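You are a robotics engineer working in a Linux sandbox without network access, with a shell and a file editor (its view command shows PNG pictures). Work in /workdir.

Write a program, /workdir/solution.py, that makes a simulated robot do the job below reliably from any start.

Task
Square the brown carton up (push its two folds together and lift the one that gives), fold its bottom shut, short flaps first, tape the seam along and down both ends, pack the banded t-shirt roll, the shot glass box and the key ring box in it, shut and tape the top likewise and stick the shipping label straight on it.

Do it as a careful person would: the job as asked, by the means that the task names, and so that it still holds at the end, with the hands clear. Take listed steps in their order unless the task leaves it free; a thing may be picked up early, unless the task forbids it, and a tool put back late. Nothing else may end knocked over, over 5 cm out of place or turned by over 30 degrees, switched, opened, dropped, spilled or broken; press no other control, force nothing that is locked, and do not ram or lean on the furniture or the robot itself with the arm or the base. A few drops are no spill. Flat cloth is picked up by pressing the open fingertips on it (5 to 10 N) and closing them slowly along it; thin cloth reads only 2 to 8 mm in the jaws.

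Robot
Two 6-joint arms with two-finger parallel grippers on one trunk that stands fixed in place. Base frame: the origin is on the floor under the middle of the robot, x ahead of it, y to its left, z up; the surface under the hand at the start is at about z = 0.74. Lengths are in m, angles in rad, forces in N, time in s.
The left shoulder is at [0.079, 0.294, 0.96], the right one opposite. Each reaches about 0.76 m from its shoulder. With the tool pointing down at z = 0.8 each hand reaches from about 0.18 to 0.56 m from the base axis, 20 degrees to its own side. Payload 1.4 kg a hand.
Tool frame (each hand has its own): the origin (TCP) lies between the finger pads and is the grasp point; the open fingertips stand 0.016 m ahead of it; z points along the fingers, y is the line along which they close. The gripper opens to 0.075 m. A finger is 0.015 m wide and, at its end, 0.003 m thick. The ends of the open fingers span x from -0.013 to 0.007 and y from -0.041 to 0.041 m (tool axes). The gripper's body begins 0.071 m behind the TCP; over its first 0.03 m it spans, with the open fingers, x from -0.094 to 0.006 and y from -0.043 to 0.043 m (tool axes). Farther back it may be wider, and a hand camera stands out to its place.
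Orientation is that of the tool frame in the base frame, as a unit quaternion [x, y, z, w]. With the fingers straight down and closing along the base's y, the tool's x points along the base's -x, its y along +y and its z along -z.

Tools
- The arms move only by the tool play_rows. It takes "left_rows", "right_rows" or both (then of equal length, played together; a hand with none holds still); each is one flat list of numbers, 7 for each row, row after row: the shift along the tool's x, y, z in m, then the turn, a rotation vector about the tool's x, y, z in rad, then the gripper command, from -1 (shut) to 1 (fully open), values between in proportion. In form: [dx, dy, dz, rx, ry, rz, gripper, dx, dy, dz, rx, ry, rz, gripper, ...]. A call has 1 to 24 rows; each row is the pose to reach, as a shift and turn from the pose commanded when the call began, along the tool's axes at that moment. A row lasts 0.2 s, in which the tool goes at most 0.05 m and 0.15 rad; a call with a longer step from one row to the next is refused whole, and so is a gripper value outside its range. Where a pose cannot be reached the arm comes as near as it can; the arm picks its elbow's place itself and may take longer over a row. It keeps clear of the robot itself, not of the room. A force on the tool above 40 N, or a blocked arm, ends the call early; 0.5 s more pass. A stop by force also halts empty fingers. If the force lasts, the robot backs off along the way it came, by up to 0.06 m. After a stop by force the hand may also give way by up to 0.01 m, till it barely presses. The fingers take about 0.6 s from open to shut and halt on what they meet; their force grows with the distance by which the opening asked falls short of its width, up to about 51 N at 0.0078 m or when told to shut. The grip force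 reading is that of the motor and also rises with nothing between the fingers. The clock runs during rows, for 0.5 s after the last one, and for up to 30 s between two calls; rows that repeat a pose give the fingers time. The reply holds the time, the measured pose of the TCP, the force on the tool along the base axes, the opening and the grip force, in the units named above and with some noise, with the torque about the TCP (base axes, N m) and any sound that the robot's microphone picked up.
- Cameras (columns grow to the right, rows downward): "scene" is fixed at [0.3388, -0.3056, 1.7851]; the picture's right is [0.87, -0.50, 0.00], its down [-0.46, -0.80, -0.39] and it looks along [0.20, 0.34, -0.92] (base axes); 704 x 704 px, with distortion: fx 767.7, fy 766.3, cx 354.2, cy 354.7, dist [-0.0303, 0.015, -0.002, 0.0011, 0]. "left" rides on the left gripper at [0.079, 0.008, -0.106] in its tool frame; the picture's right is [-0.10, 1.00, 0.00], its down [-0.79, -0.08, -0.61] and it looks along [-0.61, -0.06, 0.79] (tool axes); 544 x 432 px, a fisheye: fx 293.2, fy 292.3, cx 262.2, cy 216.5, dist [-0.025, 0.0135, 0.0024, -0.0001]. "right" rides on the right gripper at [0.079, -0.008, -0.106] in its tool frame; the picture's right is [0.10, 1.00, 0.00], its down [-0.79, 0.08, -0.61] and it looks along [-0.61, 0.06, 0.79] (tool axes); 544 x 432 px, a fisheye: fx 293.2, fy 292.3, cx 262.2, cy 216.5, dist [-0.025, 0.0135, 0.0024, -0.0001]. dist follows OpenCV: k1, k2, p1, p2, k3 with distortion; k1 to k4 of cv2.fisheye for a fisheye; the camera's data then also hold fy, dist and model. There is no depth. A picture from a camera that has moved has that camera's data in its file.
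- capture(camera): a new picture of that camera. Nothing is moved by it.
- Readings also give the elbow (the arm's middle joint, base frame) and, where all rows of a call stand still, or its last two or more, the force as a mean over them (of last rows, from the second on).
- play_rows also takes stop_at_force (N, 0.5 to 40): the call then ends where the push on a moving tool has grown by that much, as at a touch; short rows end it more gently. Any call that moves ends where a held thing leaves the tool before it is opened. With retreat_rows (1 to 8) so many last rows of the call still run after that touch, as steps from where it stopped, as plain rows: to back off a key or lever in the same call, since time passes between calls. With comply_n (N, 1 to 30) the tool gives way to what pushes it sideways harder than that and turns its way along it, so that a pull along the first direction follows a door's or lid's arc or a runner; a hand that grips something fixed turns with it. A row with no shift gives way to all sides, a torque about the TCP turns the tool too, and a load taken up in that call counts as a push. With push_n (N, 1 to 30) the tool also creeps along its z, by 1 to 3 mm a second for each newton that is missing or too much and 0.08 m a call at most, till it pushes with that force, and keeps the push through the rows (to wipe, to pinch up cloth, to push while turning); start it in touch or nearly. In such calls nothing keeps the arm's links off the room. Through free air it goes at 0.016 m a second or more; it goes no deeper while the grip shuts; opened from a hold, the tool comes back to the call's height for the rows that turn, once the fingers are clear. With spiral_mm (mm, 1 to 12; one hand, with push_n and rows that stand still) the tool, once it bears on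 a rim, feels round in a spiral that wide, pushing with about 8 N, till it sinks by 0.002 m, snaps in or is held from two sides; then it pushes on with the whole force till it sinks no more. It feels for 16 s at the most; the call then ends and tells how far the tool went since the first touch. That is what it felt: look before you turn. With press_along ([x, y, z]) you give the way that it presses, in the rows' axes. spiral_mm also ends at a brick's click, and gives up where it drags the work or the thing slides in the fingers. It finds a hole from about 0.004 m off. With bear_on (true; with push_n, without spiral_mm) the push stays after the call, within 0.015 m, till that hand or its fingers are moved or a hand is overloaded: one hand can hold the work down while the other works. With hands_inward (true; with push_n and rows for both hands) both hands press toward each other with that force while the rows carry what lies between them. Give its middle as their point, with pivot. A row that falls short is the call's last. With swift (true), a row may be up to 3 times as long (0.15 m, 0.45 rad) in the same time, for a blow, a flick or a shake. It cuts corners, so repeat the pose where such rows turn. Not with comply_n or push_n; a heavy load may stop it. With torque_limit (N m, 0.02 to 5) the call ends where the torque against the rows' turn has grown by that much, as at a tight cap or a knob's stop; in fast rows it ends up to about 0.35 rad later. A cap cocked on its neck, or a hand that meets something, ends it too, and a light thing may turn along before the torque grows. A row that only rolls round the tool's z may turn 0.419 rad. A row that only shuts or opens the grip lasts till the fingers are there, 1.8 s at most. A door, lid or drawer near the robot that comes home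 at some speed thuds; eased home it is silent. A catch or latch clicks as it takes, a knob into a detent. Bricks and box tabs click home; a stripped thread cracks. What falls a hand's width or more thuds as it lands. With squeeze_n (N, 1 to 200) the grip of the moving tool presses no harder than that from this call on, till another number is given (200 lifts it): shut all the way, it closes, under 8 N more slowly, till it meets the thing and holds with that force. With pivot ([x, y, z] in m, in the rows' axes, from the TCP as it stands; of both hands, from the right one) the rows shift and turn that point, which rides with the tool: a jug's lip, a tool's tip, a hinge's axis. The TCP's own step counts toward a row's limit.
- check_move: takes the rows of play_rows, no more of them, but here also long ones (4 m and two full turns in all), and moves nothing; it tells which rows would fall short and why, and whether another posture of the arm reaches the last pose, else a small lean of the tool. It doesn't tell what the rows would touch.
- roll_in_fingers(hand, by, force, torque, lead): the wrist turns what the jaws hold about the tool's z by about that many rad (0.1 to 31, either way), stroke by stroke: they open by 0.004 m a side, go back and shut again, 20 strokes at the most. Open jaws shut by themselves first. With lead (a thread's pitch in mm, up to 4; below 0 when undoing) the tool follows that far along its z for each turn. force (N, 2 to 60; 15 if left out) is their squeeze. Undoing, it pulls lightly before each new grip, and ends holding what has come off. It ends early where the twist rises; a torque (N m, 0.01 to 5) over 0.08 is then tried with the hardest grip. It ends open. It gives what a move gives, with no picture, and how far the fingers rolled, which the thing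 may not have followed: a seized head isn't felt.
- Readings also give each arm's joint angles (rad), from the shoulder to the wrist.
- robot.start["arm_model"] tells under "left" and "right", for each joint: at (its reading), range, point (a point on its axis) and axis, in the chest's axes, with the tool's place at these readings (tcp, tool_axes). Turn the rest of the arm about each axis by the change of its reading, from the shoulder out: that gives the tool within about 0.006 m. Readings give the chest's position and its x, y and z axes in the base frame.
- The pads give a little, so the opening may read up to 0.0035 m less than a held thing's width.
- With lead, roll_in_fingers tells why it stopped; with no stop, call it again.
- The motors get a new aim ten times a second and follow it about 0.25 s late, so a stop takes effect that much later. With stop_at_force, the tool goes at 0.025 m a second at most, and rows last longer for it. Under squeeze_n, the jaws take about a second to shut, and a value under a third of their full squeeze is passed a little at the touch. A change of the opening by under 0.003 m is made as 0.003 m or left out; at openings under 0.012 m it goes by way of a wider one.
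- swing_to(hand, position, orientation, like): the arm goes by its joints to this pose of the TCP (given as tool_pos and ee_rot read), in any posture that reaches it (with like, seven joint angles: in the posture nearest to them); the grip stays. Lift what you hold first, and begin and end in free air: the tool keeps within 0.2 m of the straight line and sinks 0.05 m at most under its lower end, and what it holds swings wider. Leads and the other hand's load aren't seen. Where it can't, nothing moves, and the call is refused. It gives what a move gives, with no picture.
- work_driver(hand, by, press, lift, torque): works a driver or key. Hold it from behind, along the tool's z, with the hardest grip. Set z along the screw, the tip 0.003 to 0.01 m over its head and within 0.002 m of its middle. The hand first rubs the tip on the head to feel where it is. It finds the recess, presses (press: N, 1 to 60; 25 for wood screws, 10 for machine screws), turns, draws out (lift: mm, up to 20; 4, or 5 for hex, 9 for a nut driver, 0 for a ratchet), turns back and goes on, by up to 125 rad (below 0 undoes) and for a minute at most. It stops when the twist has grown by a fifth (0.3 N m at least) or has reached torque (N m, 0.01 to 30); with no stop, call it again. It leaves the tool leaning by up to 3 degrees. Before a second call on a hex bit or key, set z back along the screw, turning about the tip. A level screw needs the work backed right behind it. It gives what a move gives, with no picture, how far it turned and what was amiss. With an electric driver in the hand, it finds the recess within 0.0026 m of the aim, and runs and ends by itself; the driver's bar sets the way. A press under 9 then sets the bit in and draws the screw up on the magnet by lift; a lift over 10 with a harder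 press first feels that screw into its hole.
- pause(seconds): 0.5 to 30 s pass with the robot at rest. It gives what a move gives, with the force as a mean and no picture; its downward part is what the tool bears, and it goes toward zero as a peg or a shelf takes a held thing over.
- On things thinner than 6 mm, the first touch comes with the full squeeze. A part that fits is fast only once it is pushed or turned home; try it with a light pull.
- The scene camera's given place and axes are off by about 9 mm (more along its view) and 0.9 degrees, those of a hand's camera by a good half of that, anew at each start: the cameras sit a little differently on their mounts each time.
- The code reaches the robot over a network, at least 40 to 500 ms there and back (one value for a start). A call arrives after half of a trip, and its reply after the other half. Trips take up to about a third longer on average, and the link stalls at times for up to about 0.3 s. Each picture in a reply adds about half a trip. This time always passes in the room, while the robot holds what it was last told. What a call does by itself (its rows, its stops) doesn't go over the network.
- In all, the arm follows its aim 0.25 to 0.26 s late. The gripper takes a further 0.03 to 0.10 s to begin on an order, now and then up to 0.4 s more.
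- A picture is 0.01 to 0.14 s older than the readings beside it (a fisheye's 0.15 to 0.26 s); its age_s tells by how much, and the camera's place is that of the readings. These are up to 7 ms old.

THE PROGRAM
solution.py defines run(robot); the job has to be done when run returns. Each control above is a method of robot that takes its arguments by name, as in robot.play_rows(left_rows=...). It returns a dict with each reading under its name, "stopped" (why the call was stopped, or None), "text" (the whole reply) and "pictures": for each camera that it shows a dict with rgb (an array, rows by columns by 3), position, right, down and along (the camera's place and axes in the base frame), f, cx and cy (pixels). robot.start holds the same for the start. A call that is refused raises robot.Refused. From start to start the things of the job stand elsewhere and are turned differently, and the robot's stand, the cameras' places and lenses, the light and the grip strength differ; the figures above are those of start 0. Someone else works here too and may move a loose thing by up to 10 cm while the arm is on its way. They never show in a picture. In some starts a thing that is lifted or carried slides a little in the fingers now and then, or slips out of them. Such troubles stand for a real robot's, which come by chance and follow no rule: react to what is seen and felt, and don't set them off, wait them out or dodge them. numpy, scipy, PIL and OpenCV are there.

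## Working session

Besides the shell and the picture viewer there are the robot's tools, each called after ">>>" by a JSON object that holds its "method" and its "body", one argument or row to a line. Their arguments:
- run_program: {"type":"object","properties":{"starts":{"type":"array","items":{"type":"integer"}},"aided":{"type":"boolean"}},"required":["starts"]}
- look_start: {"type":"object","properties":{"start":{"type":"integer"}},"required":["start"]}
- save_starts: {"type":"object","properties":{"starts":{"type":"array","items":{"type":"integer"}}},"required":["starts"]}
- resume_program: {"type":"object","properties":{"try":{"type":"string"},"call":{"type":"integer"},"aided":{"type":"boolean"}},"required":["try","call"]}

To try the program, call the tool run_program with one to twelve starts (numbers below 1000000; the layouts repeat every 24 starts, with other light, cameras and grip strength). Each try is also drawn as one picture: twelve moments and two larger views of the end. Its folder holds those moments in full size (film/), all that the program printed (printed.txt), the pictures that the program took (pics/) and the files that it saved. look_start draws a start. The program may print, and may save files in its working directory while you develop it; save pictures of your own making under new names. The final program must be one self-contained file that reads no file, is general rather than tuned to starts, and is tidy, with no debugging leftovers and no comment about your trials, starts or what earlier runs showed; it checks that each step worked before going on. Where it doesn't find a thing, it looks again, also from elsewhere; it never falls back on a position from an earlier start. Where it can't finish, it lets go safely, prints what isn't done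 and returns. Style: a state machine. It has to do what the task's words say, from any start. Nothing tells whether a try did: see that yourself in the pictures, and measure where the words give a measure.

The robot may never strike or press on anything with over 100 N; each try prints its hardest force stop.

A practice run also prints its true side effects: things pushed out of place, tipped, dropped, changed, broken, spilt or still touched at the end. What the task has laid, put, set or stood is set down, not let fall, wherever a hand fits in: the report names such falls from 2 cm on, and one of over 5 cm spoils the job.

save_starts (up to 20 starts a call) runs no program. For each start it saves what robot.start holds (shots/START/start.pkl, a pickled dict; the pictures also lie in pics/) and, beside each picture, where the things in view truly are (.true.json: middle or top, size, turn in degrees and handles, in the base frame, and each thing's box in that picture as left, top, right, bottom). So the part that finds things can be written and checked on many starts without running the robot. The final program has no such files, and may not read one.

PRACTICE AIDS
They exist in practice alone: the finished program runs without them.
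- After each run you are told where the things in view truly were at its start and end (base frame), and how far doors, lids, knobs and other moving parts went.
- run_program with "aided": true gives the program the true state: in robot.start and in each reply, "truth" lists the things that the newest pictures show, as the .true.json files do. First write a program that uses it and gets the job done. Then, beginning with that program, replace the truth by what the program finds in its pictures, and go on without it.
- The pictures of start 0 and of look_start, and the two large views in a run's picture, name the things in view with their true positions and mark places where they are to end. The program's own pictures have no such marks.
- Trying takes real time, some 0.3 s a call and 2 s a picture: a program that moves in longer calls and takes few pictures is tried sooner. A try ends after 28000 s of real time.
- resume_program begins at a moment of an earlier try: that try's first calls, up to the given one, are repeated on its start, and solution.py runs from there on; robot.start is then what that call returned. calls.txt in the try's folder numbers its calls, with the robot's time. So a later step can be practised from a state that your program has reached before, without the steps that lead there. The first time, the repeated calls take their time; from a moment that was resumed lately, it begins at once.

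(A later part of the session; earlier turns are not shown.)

```bash
cd /workdir; cat src/8_job*
```

```text
# ---------------------------------------------------------------------------------------------------- poses for steps

# Joint angles at which a hand's camera sees the table from many sides.
CALIBRATION_POSTURES = np.array([(-0.1, -0.8, 2.3, 0.7, 1.4, -1.3), (1.2, 0.6, 1.6, 1.0, 2.2, -1.2), (1.1, 0.6, 1.8, 0.7, 2.7, -0.7),
                                 (0.7, 0.4, 1.3, 1.0, 2.0, 1.0), (0.6, 0.6, 1.5, 0.8, 1.2, 1.4), (0.1, 0.0, 2.7, -0.6, 0.7, 1.1),
                                 (0.0, 0.5, 1.8, 1.2, 0.8, 1.5), (-0.5, 0.8, 1.4, 1.3, 0.8, 0.5)])
LATCH_SPOT, TAPE_SPOT = (0.37, 0.06, 73), (0.42, -0.01, 27)
FLAT_SPOTS = grid(np.arange(0.41, 0.48, 0.02), np.arange(-0.02, 0.121, 0.02), range(55, 91, 5))
CARTON_AREA = [box(level(x, y, TABLE, yaw), [-0.11, -0.08, 0], [0.11, 0.08, 0.25]) for x, y, yaw in (LATCH_SPOT, TAPE_SPOT, (0.36, 0.04, 5))]
OPENING_AREA = [box(level(0.43, 0.03, TABLE, 66), [-0.18, -0.125, 0], [0.18, 0.125, 0.02]), box(level(0.43, 0.03, TABLE, 66), [-0.28, -0.09, 0], [0, 0.02, 0.02])]
SPADE_JAWS, HOLD_JAWS = 0.05, 0.07
TAPE_GRIP = pose([0.045, 0, -0.004], axes_zx(-UP, X))

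# The carton's way while it is turned over: the place and yaw of the axis, the turn about it and the left hand's slope.
ROLL_WAY = np.array([(0.40, -0.03, 0.94, 20, 0, 10), (0.38, -0.03, 0.99, 16, 45, 3), (0.37, -0.01, 1.02, 12, 90, 3),
                     (0.39, 0.02, 0.98, 4, 135, -14), (0.37, 0.04, 0.91, 5, 180, -20), (0.36, 0.04, 0.835, 5, 180, -33)])


def top_grip(height, lean=0, flip=0, tilt=0):
    """The grip on a good from above, across its width, in the good's frame."""
    return pose([0, 0, height], rot(UP, flip) @ rot(X, tilt) @ rot(Y, lean) @ DOWN)


def packing_grip(good, flip):
    return top_grip(good.grip_height, 10, flip) @ pose([0.008, 0, 0])


def carry_grip(lean):
    """The grip on the gun's handle that reaches it wherever it lies, in the gun's frame."""
    return pose([0.03, 0, -0.004], axes_zx([sin(lean), 0, -cos(lean)], -X))


def crease_frame(carton):
    """The frame on the table under the crease that the right wall turns about: x to the far end, y to the left fold."""
    crease = apply(carton.frame, [-HALF_LONG + HALF_WIDE * sin(carton.shear), 0, 0])
    return level(crease[0], crease[1], TABLE, yaw_of(carton.frame) - 90)


def pin_pose(C, x, z, lean=22):
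    """The shut left fingers at the near edge of the lowest flap."""
    return C @ tip([x, 0.11, z], axes_zx([sin(lean), 0, -cos(lean)], Y))


def spade_pose(C, along, angle, radius=None):
    """The right hand's lower finger under the right wall, when that has risen by the angle."""
    radius = radius or max(0.136 - 0.0004 * angle, 0.128)
    place = [along, -radius * cos(angle) - 0.002 * sin(angle), 0.001 + radius * sin(angle)]
    axes = rot(UP, max(-15 - yaw_of(C), 0) * cos(angle / 2) ** 2) @ axes_zx([0, 1.4, -1], -X)
    return C @ tip(place, axes, FINGERTIP - np.sign(axes[2, 1]) * SPADE_JAWS / 2 * Y)


def pinch_pose(flap, along, lean, flip, depth=0.062, askew=0):
    """The pinch on a flap's free edge."""
    return flap @ pose([along, 0, depth], rot(X, askew) @ axes_zy([sin(lean), 0, -cos(lean)], flip * Y))


def on_flap(carton, k, angle, along, radius=0.058, off=0.004):
    """The place just outside a flap that is folded in by the angle."""
    return apply(carton.flap(k, angle), [along, -off, radius])


def flap_push(carton, k, angle, force):
    """A push that folds a flap, kept steep so that it does not shove the carton away."""
    return force * (0.6 * cos(angle) * carton.hinge(k)[:3, 1] - UP)


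def hold_pose(S, place, across, pitch):
    """The open right fingers astride the seam, in the frame S of the carton's top."""
    axes = axes_zx([cos(across) * cos(pitch), sin(across) * cos(pitch), -sin(pitch)], -heading(across))
    return S @ tip(place, axes, FINGERTIP + 0.007 * X)


def gun_pose(S, s, z, slope, y=0.0):
    """The gun with its roller at (s, y, z) in the frame S of the carton's top and its handle raised by the slope toward +x."""
    x_axis, y_axis = -X * cos(slope) - UP * sin(slope), -X * sin(slope) + UP * cos(slope)
    return S @ tip([s, y, z], np.column_stack([x_axis, y_axis, np.cross(x_axis, y_axis)]), ROLLER)


def nip_pose(L, place, pitch, askew, flip, jaws=0.0):
    """The tip of the lower finger at a place in a label's frame, with the jaws one above the other."""
    return L @ tip(place, rot(Y, pitch) @ axes_zy(heading(askew), flip * UP), FINGERTIP - flip * jaws / 2 * Y)


# --------------------------------------------------------------------------------------------------------------- job

class Job(Bench):
    """The state machine. Each state looks at how things stand, does one step, checks it and names the next state."""

    TRIES = 4
    STEPS = ("square the carton up", "fold and tape the bottom", "pack the goods", "fold and tape the top",
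             "put the tape gun back", "stick the label on")
    AFTER_SETBACK = {"prise": "place_flat", "square_up": "place_flat", "stand_up": "place_flat", "fold_short": "close", "latch": "close",
                     "shut_long": "close", "tape": "close"}

    def __init__(self, robot):
        super().__init__(robot)
        self.state, self.steps_done, self.setbacks = "calibrate", 0, Counter()
        self.gun_home = self.gun_stand = None
        self.to_park, self.to_pack = list(GOODS), list(GOODS)

    def run(self):
        while self.state:
            try:
                self.step()
            except Trouble as trouble:
                print(f"{self.state}: {trouble}")
                for arm in self.arms:
                    with suppress(Trouble):
                        self.let_go(arm)
                key = (self.state, self.steps_done, len(self.to_park), len(self.to_pack))
                self.setbacks[key] += 1
                if self.setbacks[key] >= self.TRIES:
                    print("Not done: " + "; ".join(self.STEPS[self.steps_done:]))
                    return
                self.state = self.AFTER_SETBACK.get(self.state, self.state)

    def step(self):
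        self.state = getattr(self, self.state)()

    def calibrate(self):
        """Works out how far the arms and cameras are off, from how the hands' cameras see the things on the table."""
        for arm in self.arms:
            self.rest(arm, 55)
        scene, hand_views = self.eyes.scene(), []
        places = {name: T for name in LOOKS if (T := find_thing(scene, name)) is not None}
        if flat := find_flat(scene):
            places[CARTON] = level(*flat.frame[:3, 3], yaw_of(flat.frame))
        for arm in self.arms:
            for T in Links(arm.side).forward(CALIBRATION_POSTURES)[0]:
                self.travel(arm, T, 0.0, 0.015)
                arm.move(T, hold=1)
                view = self.eyes.hand(arm)
                hand_views.append((arm.side, arm.read, view))
            self.rest(arm, 55)
        marks, after = landmarks(scene, places), self.eyes.scene()
        unmoved = [(middle, look) for middle, look in marks if look.likeness(after, look.points + middle * [1, 1, 0]) > 0.85]
        if len(unmoved) < max(len(marks) - 2, 5):
            raise Trouble("the things have moved meanwhile")
        self.eyes.calibration = calibrated(scene, unmoved, hand_views)
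        for arm in self.arms:
            arm.adopt(self.eyes.calibration.links[arm.side])
        return "survey"

    def survey(self):
        """Finds all things, maps the clutter and picks a place for the tape gun beside the work."""
        for arm in self.arms:
            self.rest(arm, 55)
        table, view = grid(np.linspace(0.22, 0.72, 11), np.linspace(-0.42, 0.52, 19), [TABLE + 0.02]), self.eyes.scene()
        carton, places = find_flat(view) or self.search(CARTON, find_flat, table[np.abs(table[:, 1] - 0.05) < 0.2]), {}
        for name in LOOKS:
            places[name] = find_thing(view, name)
            if places[name] is None:
                side = 1 if name == GUN or (name in GOODS and GOODS[name].hand == "left") else -1
                places[name] = self.search(name, lambda other: find_thing(other, name), table[side * table[:, 1] > 0])
        self.carton, self.places, self.gun_home = carton, places, places[GUN]
        self.clutter = clutter_map([view, *(self.peer(arm, np.array([0.3, 0.36 * arm.side, TABLE])) for arm in self.arms)], self.room().boxes)
        grips = [[TAPE_GRIP], [carry_grip(lean) for lean in (15, 25, 35)]]
        spots = grid(np.arange(0.34, 0.59, 0.015), np.arange(0.15, 0.37, 0.015), np.arange(50, 101, 10))
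        self.gun_stand = self.free_spot(GUN, spots, level(0.47, 0.26, GUN_HEIGHT, 70), self.left, grips, Room(CARTON_AREA, self.clutter))
        return "park"

    def park(self):
        """Moves the next good out of the area that the carton and the gun need."""
        if not self.to_park:
            return "place_flat"
        name = self.to_park[0]
        good = GOODS[name]
        arm, tool, packing = getattr(self, good.hand), hand_balls(jaws_for(name)), [packing_grip(good, flip) for flip in (0, 180)]
        room = Room(self.room(name).boxes + CARTON_AREA + OPENING_AREA + thing_boxes(GUN, self.gun_stand), self.clutter)

        def grip_for(place):
            def poses(*option):
                return [backed(place @ top_grip(good.grip_height, *option), back) for back in (0, 0.065)]

            options = itertools.product(range(-60, 61, 10), (0, 180), (0, -10, 10))
            return top_grip(good.grip_height, *choose(arm, poses, options, self.room(name), tool,
                                                      lambda lean, flip, tilt: 0.004 * abs(lean) + 0.012 * abs(tilt)))

        place = self.find(name)
        packable = max(ease(arm, [place @ grip, raised(place @ grip, 0.07)], room, tool) for grip in packing) > 0.15
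        if not packable or room.distances(box_points(thing_boxes(name, place)[0], 4)).min() < 0.025:
            grip = self.pick_up(name, arm, grip_for)
            spots = grid(np.arange(0.24, 0.62, 0.02), arm.side * np.arange(0.18, 0.6, 0.02), np.arange(-180, 180, 15))
            liked = level(0.27, arm.side * 0.32, TABLE, 0 if grip[0, 0] < 0 else 180)
            self.set_down(arm, self.free_spot(name, spots, liked, arm, [[grip], packing], room))
        self.to_park.pop(0)
        return "park"

    def opening_room(self, flat):
        """How much room the hands and the walls have if the flat carton is opened where it is (1 for a comfortable amount)."""
        room, C = self.room(CARTON), crease_frame(flat)
        pins = [pin_pose(C, -0.139, 0.025, 33), pin_pose(C, -0.12, -0.012)]
        spades = [spade_pose(C, -0.07, 0, 0.172), spade_pose(C, 0, 0, 0.175), spade_pose(C, 0, 140)]
        hand = room.clearances(self.right, self.right.solve(spades[:2])[0], hand_balls(SPADE_JAWS))[:, 1 + len(STAND):].min()
        walls = np.vstack([box_points(flat.boxes()[0], 8), apply(C, grid(np.linspace(-0.125, 0.125, 8), [0.26], [0.05]))])
        return min(self.left.reach(pins).min() / 0.2, self.right.reach(spades).min() / 0.2, hand / 0.02 + 0.5, room.distances(walls).min() / 0.025)

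    def slide_flat(self, goal):
        """One stroke of two pressing fingertips that takes the flat carton toward a goal, by 50 degrees at most."""
        yaw = yaw_of(self.carton.frame)
        turn = wrapped(yaw_of(goal) - yaw)
        stroke = turn / np.ceil(max(abs(turn), 1) / 50)
        start, end = level(*self.carton.frame[:2, 3], TABLE, yaw), level(*goal[:2, 3], TABLE, yaw + stroke)
        room, outline = self.room(CARTON), grid(np.linspace(-0.18, 0.18, 9), np.linspace(-0.125, 0.125, 7), [0.005])

        def way_by(dx, dy, late):
            middle = level(*(start[:2, 3] + end[:2, 3]) / 2 + [dx, dy], TABLE, yaw + late * stroke)
            last = end if stroke == turn else moved(end, [dx, dy, 0])
            return [blend(A, B, t) for A, B in ((start, middle), (middle, last)) for t in (0.34, 0.67, 1)]

        def cost(option):
            points = np.array([apply(T, outline) for T in way_by(*option)])
            clear = np.minimum(room.distances(points).min((1, 2)), points[..., 0].min(1) - 0.165)
            return np.hypot(*option[:2]) + 0.02 * abs(option[2] - 0.5) + 5 * np.maximum(0.012 - clear, 0).sum()

        way = way_by(*min(itertools.product((0, -0.02, 0.02, 0.04), np.arange(-0.06, 0.061, 0.02), (0.5, 0.1, 0.9)), key=cost))

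        def finger_way(arm):
            spot = rot(UP, 90 - yaw - stroke / 2) @ [arm.side * 0.105, 0, 0]

            def poses(lean):
                return [tip(apply(T, spot), axes_zx([sin(lean), -0.25 * arm.side, -cos(lean)], -X)) for T in (start, *way)]

            return poses(*choose(arm, poses, grid(range(-10, 41, 5)), room, hand_balls(0), lambda lean: 0.004 * abs(lean)))

        fingers = {arm: finger_way(arm) for arm in self.arms}
        for arm, poses in fingers.items():
            self.travel(arm, raised(poses[0], 0.045), 0.0)
        self.rig.go({arm: [raised(poses[0], 0.006)] * 2 for arm, poses in fingers.items()}, step=0.008, hold=1,
                    push=dict.fromkeys(self.arms, [ORIGIN, -5 * UP]))
        self.rig.go({arm: [raised(T, arm.at[2, 3] - T[2, 3]) for T in poses[1:]] for arm, poses in fingers.items()}, step=0.012, hold=1,
                    push={arm: 2 * unit(np.diff(np.array(poses)[:, :3, 3], axis=0) + 1e-6) - 5 * UP for arm, poses in fingers.items()})
        self.rig.go({arm: [arm.at, raised(arm.at, 0.045)] for arm in self.arms}, step=0.02, push=dict.fromkeys(self.arms, ORIGIN))
        self.carton = lying(*way[-1][:2, 3], yaw_of(way[-1]), FLAT_SHEAR)

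    def place_flat(self):
        """Slides the flat carton to where it can be opened, with its bottom end toward the robot."""
        for _ in range(8):
            carton = self.find_carton()
            if carton.standing:
                return "fetch_gun"
            if carton.shear < 78:
                return "square_up" if carton.shear > 15 else "stand_up"
            flats = [lying(*spot, FLAT_SHEAR) for spot in FLAT_SPOTS]
            rooms = np.minimum([self.opening_room(flat) for flat in flats], 1.3)
            note("opening room", self.opening_room(carton), rooms.max())
            if self.opening_room(carton) > min(rooms.max() - 0.35, 0.8) and 53 < yaw_of(carton.frame) < 92:
                return "prise"
            self.slide_flat(flats[np.argmax(rooms - [np.dot(apart(flat.frame, carton.frame), (1, 0.003)) for flat in flats])].frame)
        raise Trouble("the flat carton does not follow the fingers")

    def prise(self):
        """Pins the lowest flap by the ledge that juts out, then pushes the right fold toward the left one and lifts it."""
        left, right, C = self.left, self.right, crease_frame(self.carton)
        feel = {left: pin_pose(C, -0.139, 0), right: spade_pose(C, -0.07, 0, 0.172)}
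        for arm, jaws in zip(self.arms, (0.0, SPADE_JAWS)):
            self.travel(arm, raised(feel[arm], 0.025), jaws, 0.015)
        self.rig.go({arm: raised(T, -0.007) for arm, T in feel.items()}, step=0.005, hold=1)
< truncated lines 259-395 >
...=2)
            last = max(now, angle / 2)
            arm.move([pinch_pose(there.flap(k, a), *grip) for a in np.linspace(angle, last, 4)[1:]])
        arm.grip(0.04)
        arm.move(backed(pinch_pose(there.flap(k, last), *grip), 0.05))
        self.carton = there.folded(k, last)
        self.find_carton()

    def fold_short(self):
        """Breaks the creases of the short flaps and sweeps both in past square, so that they stay half shut."""
        for k in SHORT_FLAPS:
            if self.carton.flaps[k] < 15:
                self.fold(self.left, k, LATCH_SPOT, 50)
        if not self.at_spot(LATCH_SPOT):
            self.fold(self.right, 3, LATCH_SPOT)
        carton = self.carton
        if min(carton.flaps[k] for k in SHORT_FLAPS) < 12:
            raise Trouble("a short flap's crease has not given")

        def fingers(arm, angles):
            s, k = arm.side, 0 if arm is self.left else 2
            axes = [rot(X, -7.5 - 2.5 * s) @ axes_zx([-s * sin(22 - 0.07 * a), 0, -cos(22 - 0.07 * a)], Y) for a in angles]
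            return [tip(on_flap(carton, k, a, 0.025 * s), carton.frame[:3, :3] @ R) for a, R in zip(angles, axes)]

        for arm in self.arms:
            self.travel(arm, fingers(arm, [5])[0], 0.0, 0.012)
        self.rig.go({arm: fingers(arm, range(10, 106, 5)) for arm in self.arms}, hold=2)
        check("swept")
        self.rig.go({arm: fingers(arm, range(95, 34, -10)) for arm in self.arms})
        self.carton = carton.folded(0, 53).folded(2, 53)
        if min(self.find_carton().flaps[k] for k in SHORT_FLAPS) < 40:
            raise Trouble("a short flap has sprung back")
        return "latch"

    def latch(self):
        """Holds both short flaps down with the left fingers while the first long flap is folded over their edges."""
        left, right, carton, F = self.left, self.right, self.carton, self.carton.frame

        def skid(height):
            return F @ tip([-0.058, -0.028, 0.047 + height], axes_zx([-cos(47), 0, -sin(47)], UP), FINGERTIP - 0.013 * X)

        def pinch(angle):
            return pinch_pose(carton.flap(1, angle), 0.085, -68, -1)

        def finger(angle):
            return tip(on_flap(carton, 1, angle, -0.04), F[:3, :3] @ axes_zx([-0.5, -0.6, -1], Y))

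        self.rest(right)
        self.travel(left, skid(0.06), 0.0, 0.012)
        left.load = Load(point=np.array([-0.05, 0, -0.025]))
        left.move([skid(0.04), skid(0.02), skid(-0.008)], [ORIGIN, -3 * UP, -5 * UP], step=0.008)
        self.carton = carton.folded(0, 90).folded(2, 90)
        check("skid")
        now = carton.flaps[1]
        self.travel(right, raised(backed(pinch(now), 0.01), 0.035), 0.05, 0.012)
        right.move(pinch(now), step=0.02)
        if right.grip(0) < 0.0012:
            raise Trouble("the flap is not in the jaws")
        right.move([pinch(a) for a in np.linspace(now, 72, 12)[1:]], hold=2)
        self.carton = self.carton.folded(1, 70)
        check("bent")
        left.move(skid(0.075), ORIGIN, step=0.02)
        left.load = Load()
        self.travel(left, raised(finger(70), 0.025), 0.0, 0.012)
        left.move([finger(72)] * 2, [ORIGIN, flap_push(carton, 1, 72, 5)], step=0.008)
        check("finger")
        right.grip(0.016)
        right.move(backed(pinch(72), 0.045), step=0.02)
        left.move([finger(80), finger(90)], [flap_push(carton, 1, 80, 6), -7 * UP], step=0.008, hold=2)
        check("pressed")
        left.move([finger(a) for a in (80, 60, 40, 25)], ORIGIN)
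        self.carton = self.carton.folded(1, 40).folded(0, 86).folded(2, 86)
        if min(self.find_carton().flaps[k] for k in SHORT_FLAPS) < 75:
            raise Trouble("a short flap has not stayed under the long one")
        return "shut_long"

    def shut_long(self):
        """Folds both long flaps down and holds them with the right fingers astride the seam."""
        self.find(GUN)
        if self.find_carton().flaps[3] < 22:
            self.fold(self.right, 3, TAPE_SPOT, 65)
        if not self.at_spot(TAPE_SPOT):
            self.fold(self.right, 3, TAPE_SPOT)
        left, right, carton, F = self.left, self.right, self.carton, self.carton.frame

        def finger(angle):
            return tip(on_flap(carton, 1, angle, 0.055, 0.06), F[:3, :3] @ axes_zx([0.4, -0.9, -1], Y))

        def fork(angle):
            return hold_pose(F, apply(inv(F), on_flap(carton, 3, angle, 0.067, 0.056)) + heading(145) * HOLD_JAWS / 2, 55, 47)

        self.rest(right)
        self.travel(left, moved(finger(carton.flaps[1] - 15), 0.01 * F[:3, 1]), 0.0, 0.015)
        self.travel(right, raised(fork(carton.flaps[3] - 10), 0.04), HOLD_JAWS, 0.015)
        right.move(fork(carton.flaps[3] - 10), step=0.02)
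        steps = (((38, 0), (30, 0)), ((50, 2), (40, 1.5)), ((60, 3), (46, 2.5)), ((75, 4.5), (46, 2.5)), ((90, 7), (46, 2.5)),
                 ((90, 7), (60, 3.5)), ((90, 7), (75, 4.5)), ((90, 7), (90, 7)))
        self.rig.go({left: [finger(a) for (a, _), _ in steps], right: [fork(a) for _, (a, _) in steps]}, step=0.006,
                    push={left: [flap_push(carton, 1, *step) for step, _ in steps], right: [flap_push(carton, 3, *step) for _, step in steps]})
        check("shut")
        self.rig.go({}, push={left: ORIGIN, right: -14 * UP})
        left.move(raised(finger(85), 0.05))
        self.carton = replace(carton, flaps=(90.0,) * 4)
        if min(self.find_carton([left]).flaps[k] for k in LONG_FLAPS) < 75:
            raise Trouble("a long flap is not down")
        return "tape"

    def tape(self):
        """Lays one strip up the near end, along the seam and down the far end."""
        left, right, S = self.left, self.right, raised(self.carton.frame, HALF_HIGH)
        grip, along = self.pick_up(GUN, left, lambda place: TAPE_GRIP, [left]), S[:3, 0]

        def gun(s, z, slope, y=0.0):
            return gun_pose(S, s, z, slope, y) @ grip

        def roller():
            return apply(inv(S) @ left.at @ inv(grip), ROLLER)

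        self.travel(left, gun(-0.03, 0.045, 85, 0.11))
        grip = gun_grip(self.eyes.scene(), left.at, grip)
        left.move(gun(-0.075, 0.035, 94, 0.052), step=0.02)
        left.move(gun(-0.075, 0.006, 94, 0.052), -4 * UP, step=0.006, hold=2)
        top = roller()[2] - ROLLER_RADIUS
        note("top", top)
        left.move([gun(-0.08, top + 0.035, 94, 0.05), gun(-0.15, top + 0.035, 94, 0.01), gun(-0.15, top - 0.042, 94)], ORIGIN, step=0.02)
        self.rig.sounds.clear()
        left.move(gun(-0.11, top - 0.042, 94), 4 * along, step=0.006, hold=2)
        check("wall", S)
        left.move(gun(roller()[0], top - 0.015, 94), 5 * along + 1.5 * UP, step=0.006)
        wall, angles = roller()[0], (0, 22, 45, 68, 90)
        way = [gun(wall + ROLLER_RADIUS * (1 - cos(a)), top + ROLLER_RADIUS * sin(a), 94) for a in angles]
        pushes = [4 * (cos(a) * along - sin(a) * UP) + 1.5 * (sin(a) * along + cos(a) * UP) for a in angles]
        left.move(way + [gun(wall + 0.03, top + ROLLER_RADIUS, 96)], pushes + [-5.5 * UP], step=0.005)
        z = roller()[2]
        left.move(gun(wall + 0.055, z, 98), step=0.008)
        check("top", S)
        if self.rig.sounds.count("rip") < 2:
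            raise Trouble("the tape has not taken hold")
        right.move([right.goal, raised(right.goal, 0.03)], ORIGIN, step=0.02)
        self.travel(right, hold_pose(S, [-0.07, -0.10, 0.03], 55, 45), margin=0.012)
        left.move([gun(0.0, z, 90), gun(0.06, z + 0.006, 50)], step=0.01, turn=3.5)
        check("mid", S)
        hold = hold_pose(S, [-0.055, -0.005, 0], 45, 55)
        self.travel(right, raised(hold, 0.025), margin=0.012)
        right.move(hold, -14 * UP, step=0.01)
        left.move(gun(wall + 0.195, z + 0.008, 42), step=0.01, turn=3.5)
        z = roller()[2]
        for s in wall + np.arange(0.2, 0.28, 0.005):
            left.move(gun(s, z, 42))
            if roller()[2] < z - 0.005:
                break
        note("far edge", s - wall)
        left.move(gun(roller()[0], z - 0.025, 42), -5 * along, step=0.005)
        wall = roller()[0]
        left.move(gun(wall, z - 0.012, 42), step=0.005)
        left.move([gun(wall, z - 0.03, 42), gun(wall, z - 0.054, 42)], -5 * along - 1.5 * UP, step=0.006)
        check("down", S)
        z = roller()[2]
        left.move([gun(wall + 0.01, z, 45), gun(wall + 0.05, z + 0.01, 55), gun(wall + 0.05, 0.06, 60)], ORIGIN, step=0.012)
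        note("sounds", Counter(self.rig.sounds))
        right.move([right.goal, raised(right.goal, 0.04)], ORIGIN, step=0.02)
        self.set_down(left, self.gun_stand)
        if min(self.find_carton().flaps) < 80:
            raise Trouble("the tape does not hold the flaps")
        self.steps_done += 1
        return "turn_over" if self.to_pack else "return_gun"

    def turn_over(self):
        """Clamps the carton between both hands above its middle and rolls it over onto its taped bottom."""
        F = self.carton.frame

        def fingers(arm, stop, out=0.0):
            x, y, z, yaw, turn, slope = stop
            axes = rot(Y, turn - 7) @ axes_zy([0, -cos(slope), -sin(slope)], X) if arm is self.left else axes_zx([0.23, 0.82, -0.52], -X)
            return level(x, y, z, yaw) @ tip([0, arm.side * (HALF_WIDE + BOARD / 2 + out), 0], axes, FINGERTIP - 0.003 * X)

        def press(arm, stop):
            return -12 * arm.side * heading(stop[3] + 90) + 0.6 * UP

        first = np.array([*F[:2, 3], F[2, 3] - 0.042, yaw_of(F), 0, 30])
        stops = np.vstack([first, ROLL_WAY])
        stops = [a + t * (b - a) for a, b in zip(stops, stops[1:]) for t in (0.25, 0.5, 0.75, 1)]
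        for arm, jaws in zip(self.arms, (0.06, 0.0)):
            self.travel(arm, fingers(arm, first, 0.03), jaws)
        self.rig.go({arm: fingers(arm, first) for arm in self.arms}, step=0.01)
        self.rig.go({}, hold=2, push={arm: press(arm, first) for arm in self.arms})
        self.rig.go({arm: [fingers(arm, stop) for stop in stops] for arm in self.arms}, step=0.015, turn=5.7,
                    push={arm: [press(arm, stop) for stop in stops] for arm in self.arms})
        check("rolled")
        self.rig.go({}, push=dict.fromkeys(self.arms, ORIGIN))
        self.rig.go({arm: fingers(arm, stops[-1], 0.03) for arm in self.arms}, step=0.015)
        self.carton = self.carton.reversed().at(level(0.355, 0.04, TABLE + HALF_HIGH, 5))
        self.find_carton()
        return "pack"

    def pack(self):
        """Lays the roll along the left wall and stacks the two boxes along the right one."""
        if not self.to_pack:
            self.steps_done = 3
            return "close"
        name = self.to_pack[0]
        good = GOODS[name]
        arm = getattr(self, good.hand)
        self.find(name)
        inside = level(*self.find_carton().frame[:2, 3], TABLE + 2 * BOARD, yaw_of(self.carton.frame))

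        def grip_for(place):
            return max((packing_grip(good, flip) for flip in (0, 180)), key=lambda grip: arm.reach([place @ grip, raised(place @ grip, 0.07)]).min())

        self.rest(arm.other)
        self.pick_up(name, arm, grip_for)
        low = sum(other.size[2] for n, other in GOODS.items() if n not in self.to_pack and other.hand == good.hand) + good.grip_height + 0.003
        stops = ((0, 0, 0.225, -10, 15), (-0.02, 0.5, 0.13, 5, good.lean), (-0.025, 0.7, 0.09, 10, good.lean),
                 (-0.005, 0.85, 0.06, 10, good.lean), (-0.01, 1, 0, 10, good.lean))

        def way_in(steeper):
            return [inside @ pose([x, -arm.side * share * good.side, max(z, low)], rot(X, -arm.side * lean) @ rot(Y, pitch - steeper * (z > 0)) @ DOWN)
                    for x, share, z, pitch, lean in stops]

        way = way_in(*choose(arm, way_in, grid((0, 4, 8)), self.room(CARTON), hand_balls(0), lambda steeper: 0.02 * steeper))
        self.travel(arm, way[0], margin=0.015)
        arm.move(way[1:4], step=0.015)
        arm.move(way[4], step=0.01, hold=1)
        arm.load = Load()
        arm.grip(arm.opening + 0.012)
        arm.held = None
        self.to_pack.pop(0)
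        arm.move(way[3::-1], step=0.02)
        return "pack"

    def return_gun(self):
        self.move_gun(self.gun_home)
        self.steps_done = 5
        return "label"

    def label(self):
        """Peels the label off by its free end, lays it on the carton far end first, and wipes it down."""
        left, right, L = self.left, self.right, self.find(LABEL)
        S = goal = raised(self.find_carton().frame, HALF_HIGH) @ pose([0, 0.022, 0])
        end, free = [-LABEL_LENGTH / 2 + 0.017, 0, 0], LABEL_LENGTH - 0.017

        def lay(slope, askew, flip, jaws=0.0):
            chord = free - 0.002 * slope / 40
            return nip_pose(goal, [LABEL_LENGTH / 2 - chord * cos(slope), 0, chord * sin(slope)], 24, askew, flip, jaws)

        def poses(pitch, *hold):
            return [backed(nip_pose(L, end, pitch, *hold), 0.04), nip_pose(L, end, pitch, *hold), lay(40, *hold), moved(lay(4, *hold), -0.04 * goal[:3, 0])]

        def wiper(s, y, z=0.0):
            return S @ tip([s, y, z], axes_zx([-0.1, -0.7, -1], Y))

        options = itertools.product(range(20, 51, 5), range(-30, 41, 10), (1, -1))
        pitch, *hold = choose(right, poses, options, self.room(LABEL, CARTON), hand_balls(0.04), lambda pitch, askew, _: 0.008 * abs(pitch - 25) + 0.004 * abs(askew))
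        note("label", pitch, hold)
        nip, flip = nip_pose(L, end, pitch, *hold), hold[1]
        self.travel(right, backed(nip, 0.04), 0.04, 0.015)
        right.move(nip, step=0.01, hold=1)
        right.grip(0)
        right.move([moved(nip, L[:3, :3] @ shift) for shift in ([-0.003, 0, 0.025], [-0.01, 0, 0.06], [-0.03, 0, 0.12])], step=0.012)
        right.load = Load(np.array([[0, -flip * 0.005, 0.05, 0.035], [0, -flip * 0.02, 0.09, 0.035]]))
        self.travel(right, raised(lay(40, *hold), 0.025), margin=0.015)
        right.load = Load()
        self.clear_view(apply(goal, grid((-0.05, 0.05), (-0.04, 0.04), (0.03,))), [left])
        goal = inv(label_error(self.eyes.scene(), goal, right.at)) @ goal
        self.eyes.hand(right)
        right.move(raised(lay(40, *hold), 0.015), step=0.015)
        right.move([raised(lay(40, *hold), -0.003)] + [lay(slope, *hold) for slope in (30, 20, 12, 4)], step=0.007)
        self.travel(left, wiper(0.02, 0, 0.03), 0.04, 0.015)
        left.move(wiper(0.02, 0), -6 * UP, step=0.01, hold=2)
        right.jaws = 0.012
        right.move(lay(4, *hold, 0.012), hold=3)
        out = moved(lay(4, *hold, 0.012), -0.04 * goal[:3, 0])
        right.move([out, raised(out, 0.03)], step=0.008)
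        self.rest(right, 20)
        for y in (0, -0.024, 0.024):
            left.move([raised(left.goal, 0.012), wiper(0, y, 0.012)], ORIGIN, step=0.02)
            left.move([wiper(0, y), wiper(0.03, y), wiper(-0.033, y)], -6 * UP, step=0.01)
        left.move(raised(left.goal, 0.04), ORIGIN, step=0.02)
        self.rest(left, 20)
        check("label")
        self.steps_done = 6
        return None


def run(robot):
    Job(robot).run()
```

```bash
cd /workdir; sed -n 255,400p src/8_job*
```

```text
        feel = {left: pin_pose(C, -0.139, 0), right: spade_pose(C, -0.07, 0, 0.172)}
        for arm, jaws in zip(self.arms, (0.0, SPADE_JAWS)):
            self.travel(arm, raised(feel[arm], 0.025), jaws, 0.015)
        self.rig.go({arm: raised(T, -0.007) for arm, T in feel.items()}, step=0.005, hold=1)
        floor = {arm: arm.at[2, 3] - T[2, 3] for arm, T in feel.items()}
        hover = {left: raised(feel[left], floor[left] + 0.004), right: raised(feel[right], floor[right] + 0.002)}
        self.rig.go(hover, step=0.005)
        for arm, T in hover.items():
            arm.settle(T, 2)
        left.move(moved(left.goal, 0.018 * C[:3, 0]), step=0.003)
        note("slid", left.at[2, 3] - feel[left][2, 3] - floor[left])
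        ledge = moved(left.goal, 0.003 * C[:3, 0] - 0.005 * UP)
        left.move([ledge, ledge], [ORIGIN, 3 * C[:3, 0] - 12 * UP], step=0.003, hold=1)
        note("ledge", left.at[2, 3] - feel[left][2, 3] - floor[left], list(floor.values()), apply(inv(C) @ left.at, FINGERTIP))
        if left.at[2, 3] - feel[left][2, 3] - floor[left] > 0.0048:
            raise Trouble("the fingers have missed the ledge")

        def spade(angle):
            return raised(spade_pose(C, -0.07, angle), (floor[right] + 0.001) * cos(angle))

        right.move(spade(0), step=0.004)
        right.move([spade(a) for a in range(2, 25, 2)])
        note("lag", right.at[:3, 3] - right.goal[:3, 3])
        if right.goal[2, 3] - right.at[2, 3] < 0.007:
            raise Trouble("the fold rises without the walls opening")
        right.move([spade(a) for a in range(26, 47, 2)], hold=2)
        check("up")
        right.move([spade(a) for a in range(40, 4, -5)] + [spade_pose(C, -0.07, 5, 0.19)], step=0.02)
        self.unpin()
        self.carton = lying(*apply(C, [0.005, HALF_LONG - HALF_WIDE * sin(77), 0])[:2], yaw_of(C) + 90, 77.0)
        check("prised")
        return "square_up"

    def unpin(self):
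        self.left.move([self.left.at, raised(backed(self.left.at, 0.03), 0.005)], ORIGIN, step=0.01)

    def square_up(self):
        """Pins the lowest flap further in and takes the walls well past square, from where they spring back to it."""
        left, right, C = self.left, self.right, crease_frame(self.carton)
        risen = np.clip(82 - self.carton.shear, 3, 50)
        self.travel(left, pin_pose(C, -0.139, 0.025, 33), 0.0, 0.015)
        self.travel(right, spade_pose(C, 0, risen, 0.185), SPADE_JAWS, 0.015)
        pin = pin_pose(C, -0.111, 0, 33)
        left.move([pin_pose(C, -0.135, 0.013, 33), raised(pin, 0.013), pin, pin], [ORIGIN] * 3 + [-15 * UP], step=0.005, hold=1)
        note("pin", left.at[2, 3] - pin[2, 3])
        right.move(spade_pose(C, 0, risen), step=0.01)
        right.move([spade_pose(C, 0, a) for a in np.linspace(risen, 140, 30)], hold=4)
        check("over")
        right.move([spade_pose(C, 0, a) for a in range(135, 54, -10)] + [spade_pose(C, 0, 45, 0.16)])
        self.unpin()
        self.carton = lying(*apply(C, [0, HALF_LONG, 0])[:2], yaw_of(C) + 90, 4.0)
        if abs(self.find_carton().shear) > 15:
            raise Trouble("the carton has not stayed square")
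        return "stand_up"

    def stand_up(self):
        """Takes the tube by its upper bottom flap and stands it up, bottom upward."""
        right, carton = self.right, self.carton
        goal = carton.at(level(*LATCH_SPOT[:2], TABLE + 0.125, LATCH_SPOT[2]))

        def way(along, lean, flip, askew):
            poses = []
            for t, lift in ((0, 0), (0, 0.06), (0.25, 0.075), (0.5, 0.075), (0.75, 0.06), (1, 0.03), (1, 0)):
                flap = carton.at(raised(blend(carton.frame, goal.frame, t), lift)).flap(3, 0)
                poses.append(pinch_pose(flap, along, lean, flip, 0.054, askew + t * (5 - askew)))
            return [backed(poses[0], 0.055), *poses, backed(poses[-1], 0.05)]

        options = itertools.product(np.arange(-0.025, 0.051, 0.0125), range(20, 51, 5), (1, -1), (10, 14, 18, 22))
        best = choose(right, way, options, self.room(CARTON), hand_balls(0.02),
                      lambda along, lean, flip, askew: 2 * abs(along) + 0.002 * lean + 0.012 * askew)
        note("stand", best)
        before, grip, *lifted, down, after = way(*best)
        self.rest(self.left)
        self.travel(right, before, 0.06, 0.015)
        right.move(grip, step=0.015)
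        if right.grip(0) < 0.0012:
            raise Trouble("the flap is not in the jaws")
        right.move(lifted, step=0.025, turn=5)
        right.move(down, step=0.01, hold=1)
        right.grip(0.04)
        right.move(after)
        self.carton = goal
        if not self.find_carton().standing:
            raise Trouble("the carton does not stand")
        self.steps_done = 1
        return "fetch_gun"

    def move_gun(self, goal):
        def grip_for(place):
            def poses(lean):
                return [T for P in (place @ carry_grip(lean), goal @ carry_grip(lean)) for T in (P, backed(P, 0.065), raised(P, 0.06))]

            return carry_grip(*choose(self.left, poses, grid(range(0, 61, 5)), self.room(GUN), hand_balls(0.03), lambda lean: 0.002 * lean))

        self.find(GUN)
        self.pick_up(GUN, self.left, grip_for)
        self.set_down(self.left, goal)

    def fetch_gun(self):
        """Lays the tape gun where the left hand can take it the way that taping needs."""
        self.move_gun(self.gun_stand)
        return "close"

    def close(self):
        """Looks how far the flaps at the upper end are folded."""
        short = min(self.find_carton().flaps[k] for k in SHORT_FLAPS)
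        return "fold_short" if short < 40 else "latch" if short < 75 else "shut_long"

    def at_spot(self, spot):
        return near(self.carton.frame, level(spot[0], spot[1], self.carton.frame[2, 3], spot[2]), 0.02, 7)

    def fold(self, arm, k, spot, angle=None):
        """Pinches a flap, slides the carton by it to a spot, and breaks its crease by bending it to the angle."""
        here = self.carton
        there = here if self.at_spot(spot) else here.at(level(spot[0], spot[1], here.frame[2, 3], spot[2]))
        now = here.flaps[k]
        last = now if angle is None else angle

        def poses(*option):
            first, *later = (pinch_pose(flap, *option) for flap in (here.flap(k), there.flap(k), there.flap(k, last)))
            return [backed(first, 0.045), first, *later]

        span = 0.08 if k in LONG_FLAPS else 0.03
        options = [o for o in itertools.product(np.linspace(-span, span, 5), range(-50, 51, 10), (1, -1)) if arm.reach(poses(*o)[:2]).min() > 0.08]
        if not options:
            raise Trouble(f"the {arm.name} hand cannot reach the flap")
        room = Room(self.room(CARTON).boxes + there.boxes(k), self.clutter)
        grip = choose(arm, lambda *o: poses(*o)[2:], options, room, hand_balls(0.004), lambda along, lean, flip: 0.001 * abs(lean) + 0.5 * abs(along))
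        note("fold", arm.name, k, grip)
        self.rest(arm.other)
        self.travel(arm, poses(*grip)[0], 0.05, 0.015)
        arm.move(poses(*grip)[1], step=0.02)
        if arm.grip(0) < 0.0012:
            raise Trouble("the flap is not in the jaws")
        if there is not here:
            way = [raised(pinch_pose(here.at(blend(here.frame, there.frame, t)).flap(k), *grip), 0.004) for t in (0.25, 0.5, 0.75, 1)]
            arm.move(way, step=0.02, turn=4.5)
            arm.settle(way[-1])
            self.carton = there
        if angle is not None:
            arm.move([pinch_pose(there.flap(k, a), *grip) for a in np.linspace(now, angle, 9)[1:]], hold=2)
            last = max(now, angle / 2)
            arm.move([pinch_pose(there.flap(k, a), *grip) for a in np.linspace(angle, last, 4)[1:]])
        arm.grip(0.04)
        arm.move(backed(pinch_pose(there.flap(k, last), *grip), 0.05))
        self.carton = there.folded(k, last)
```

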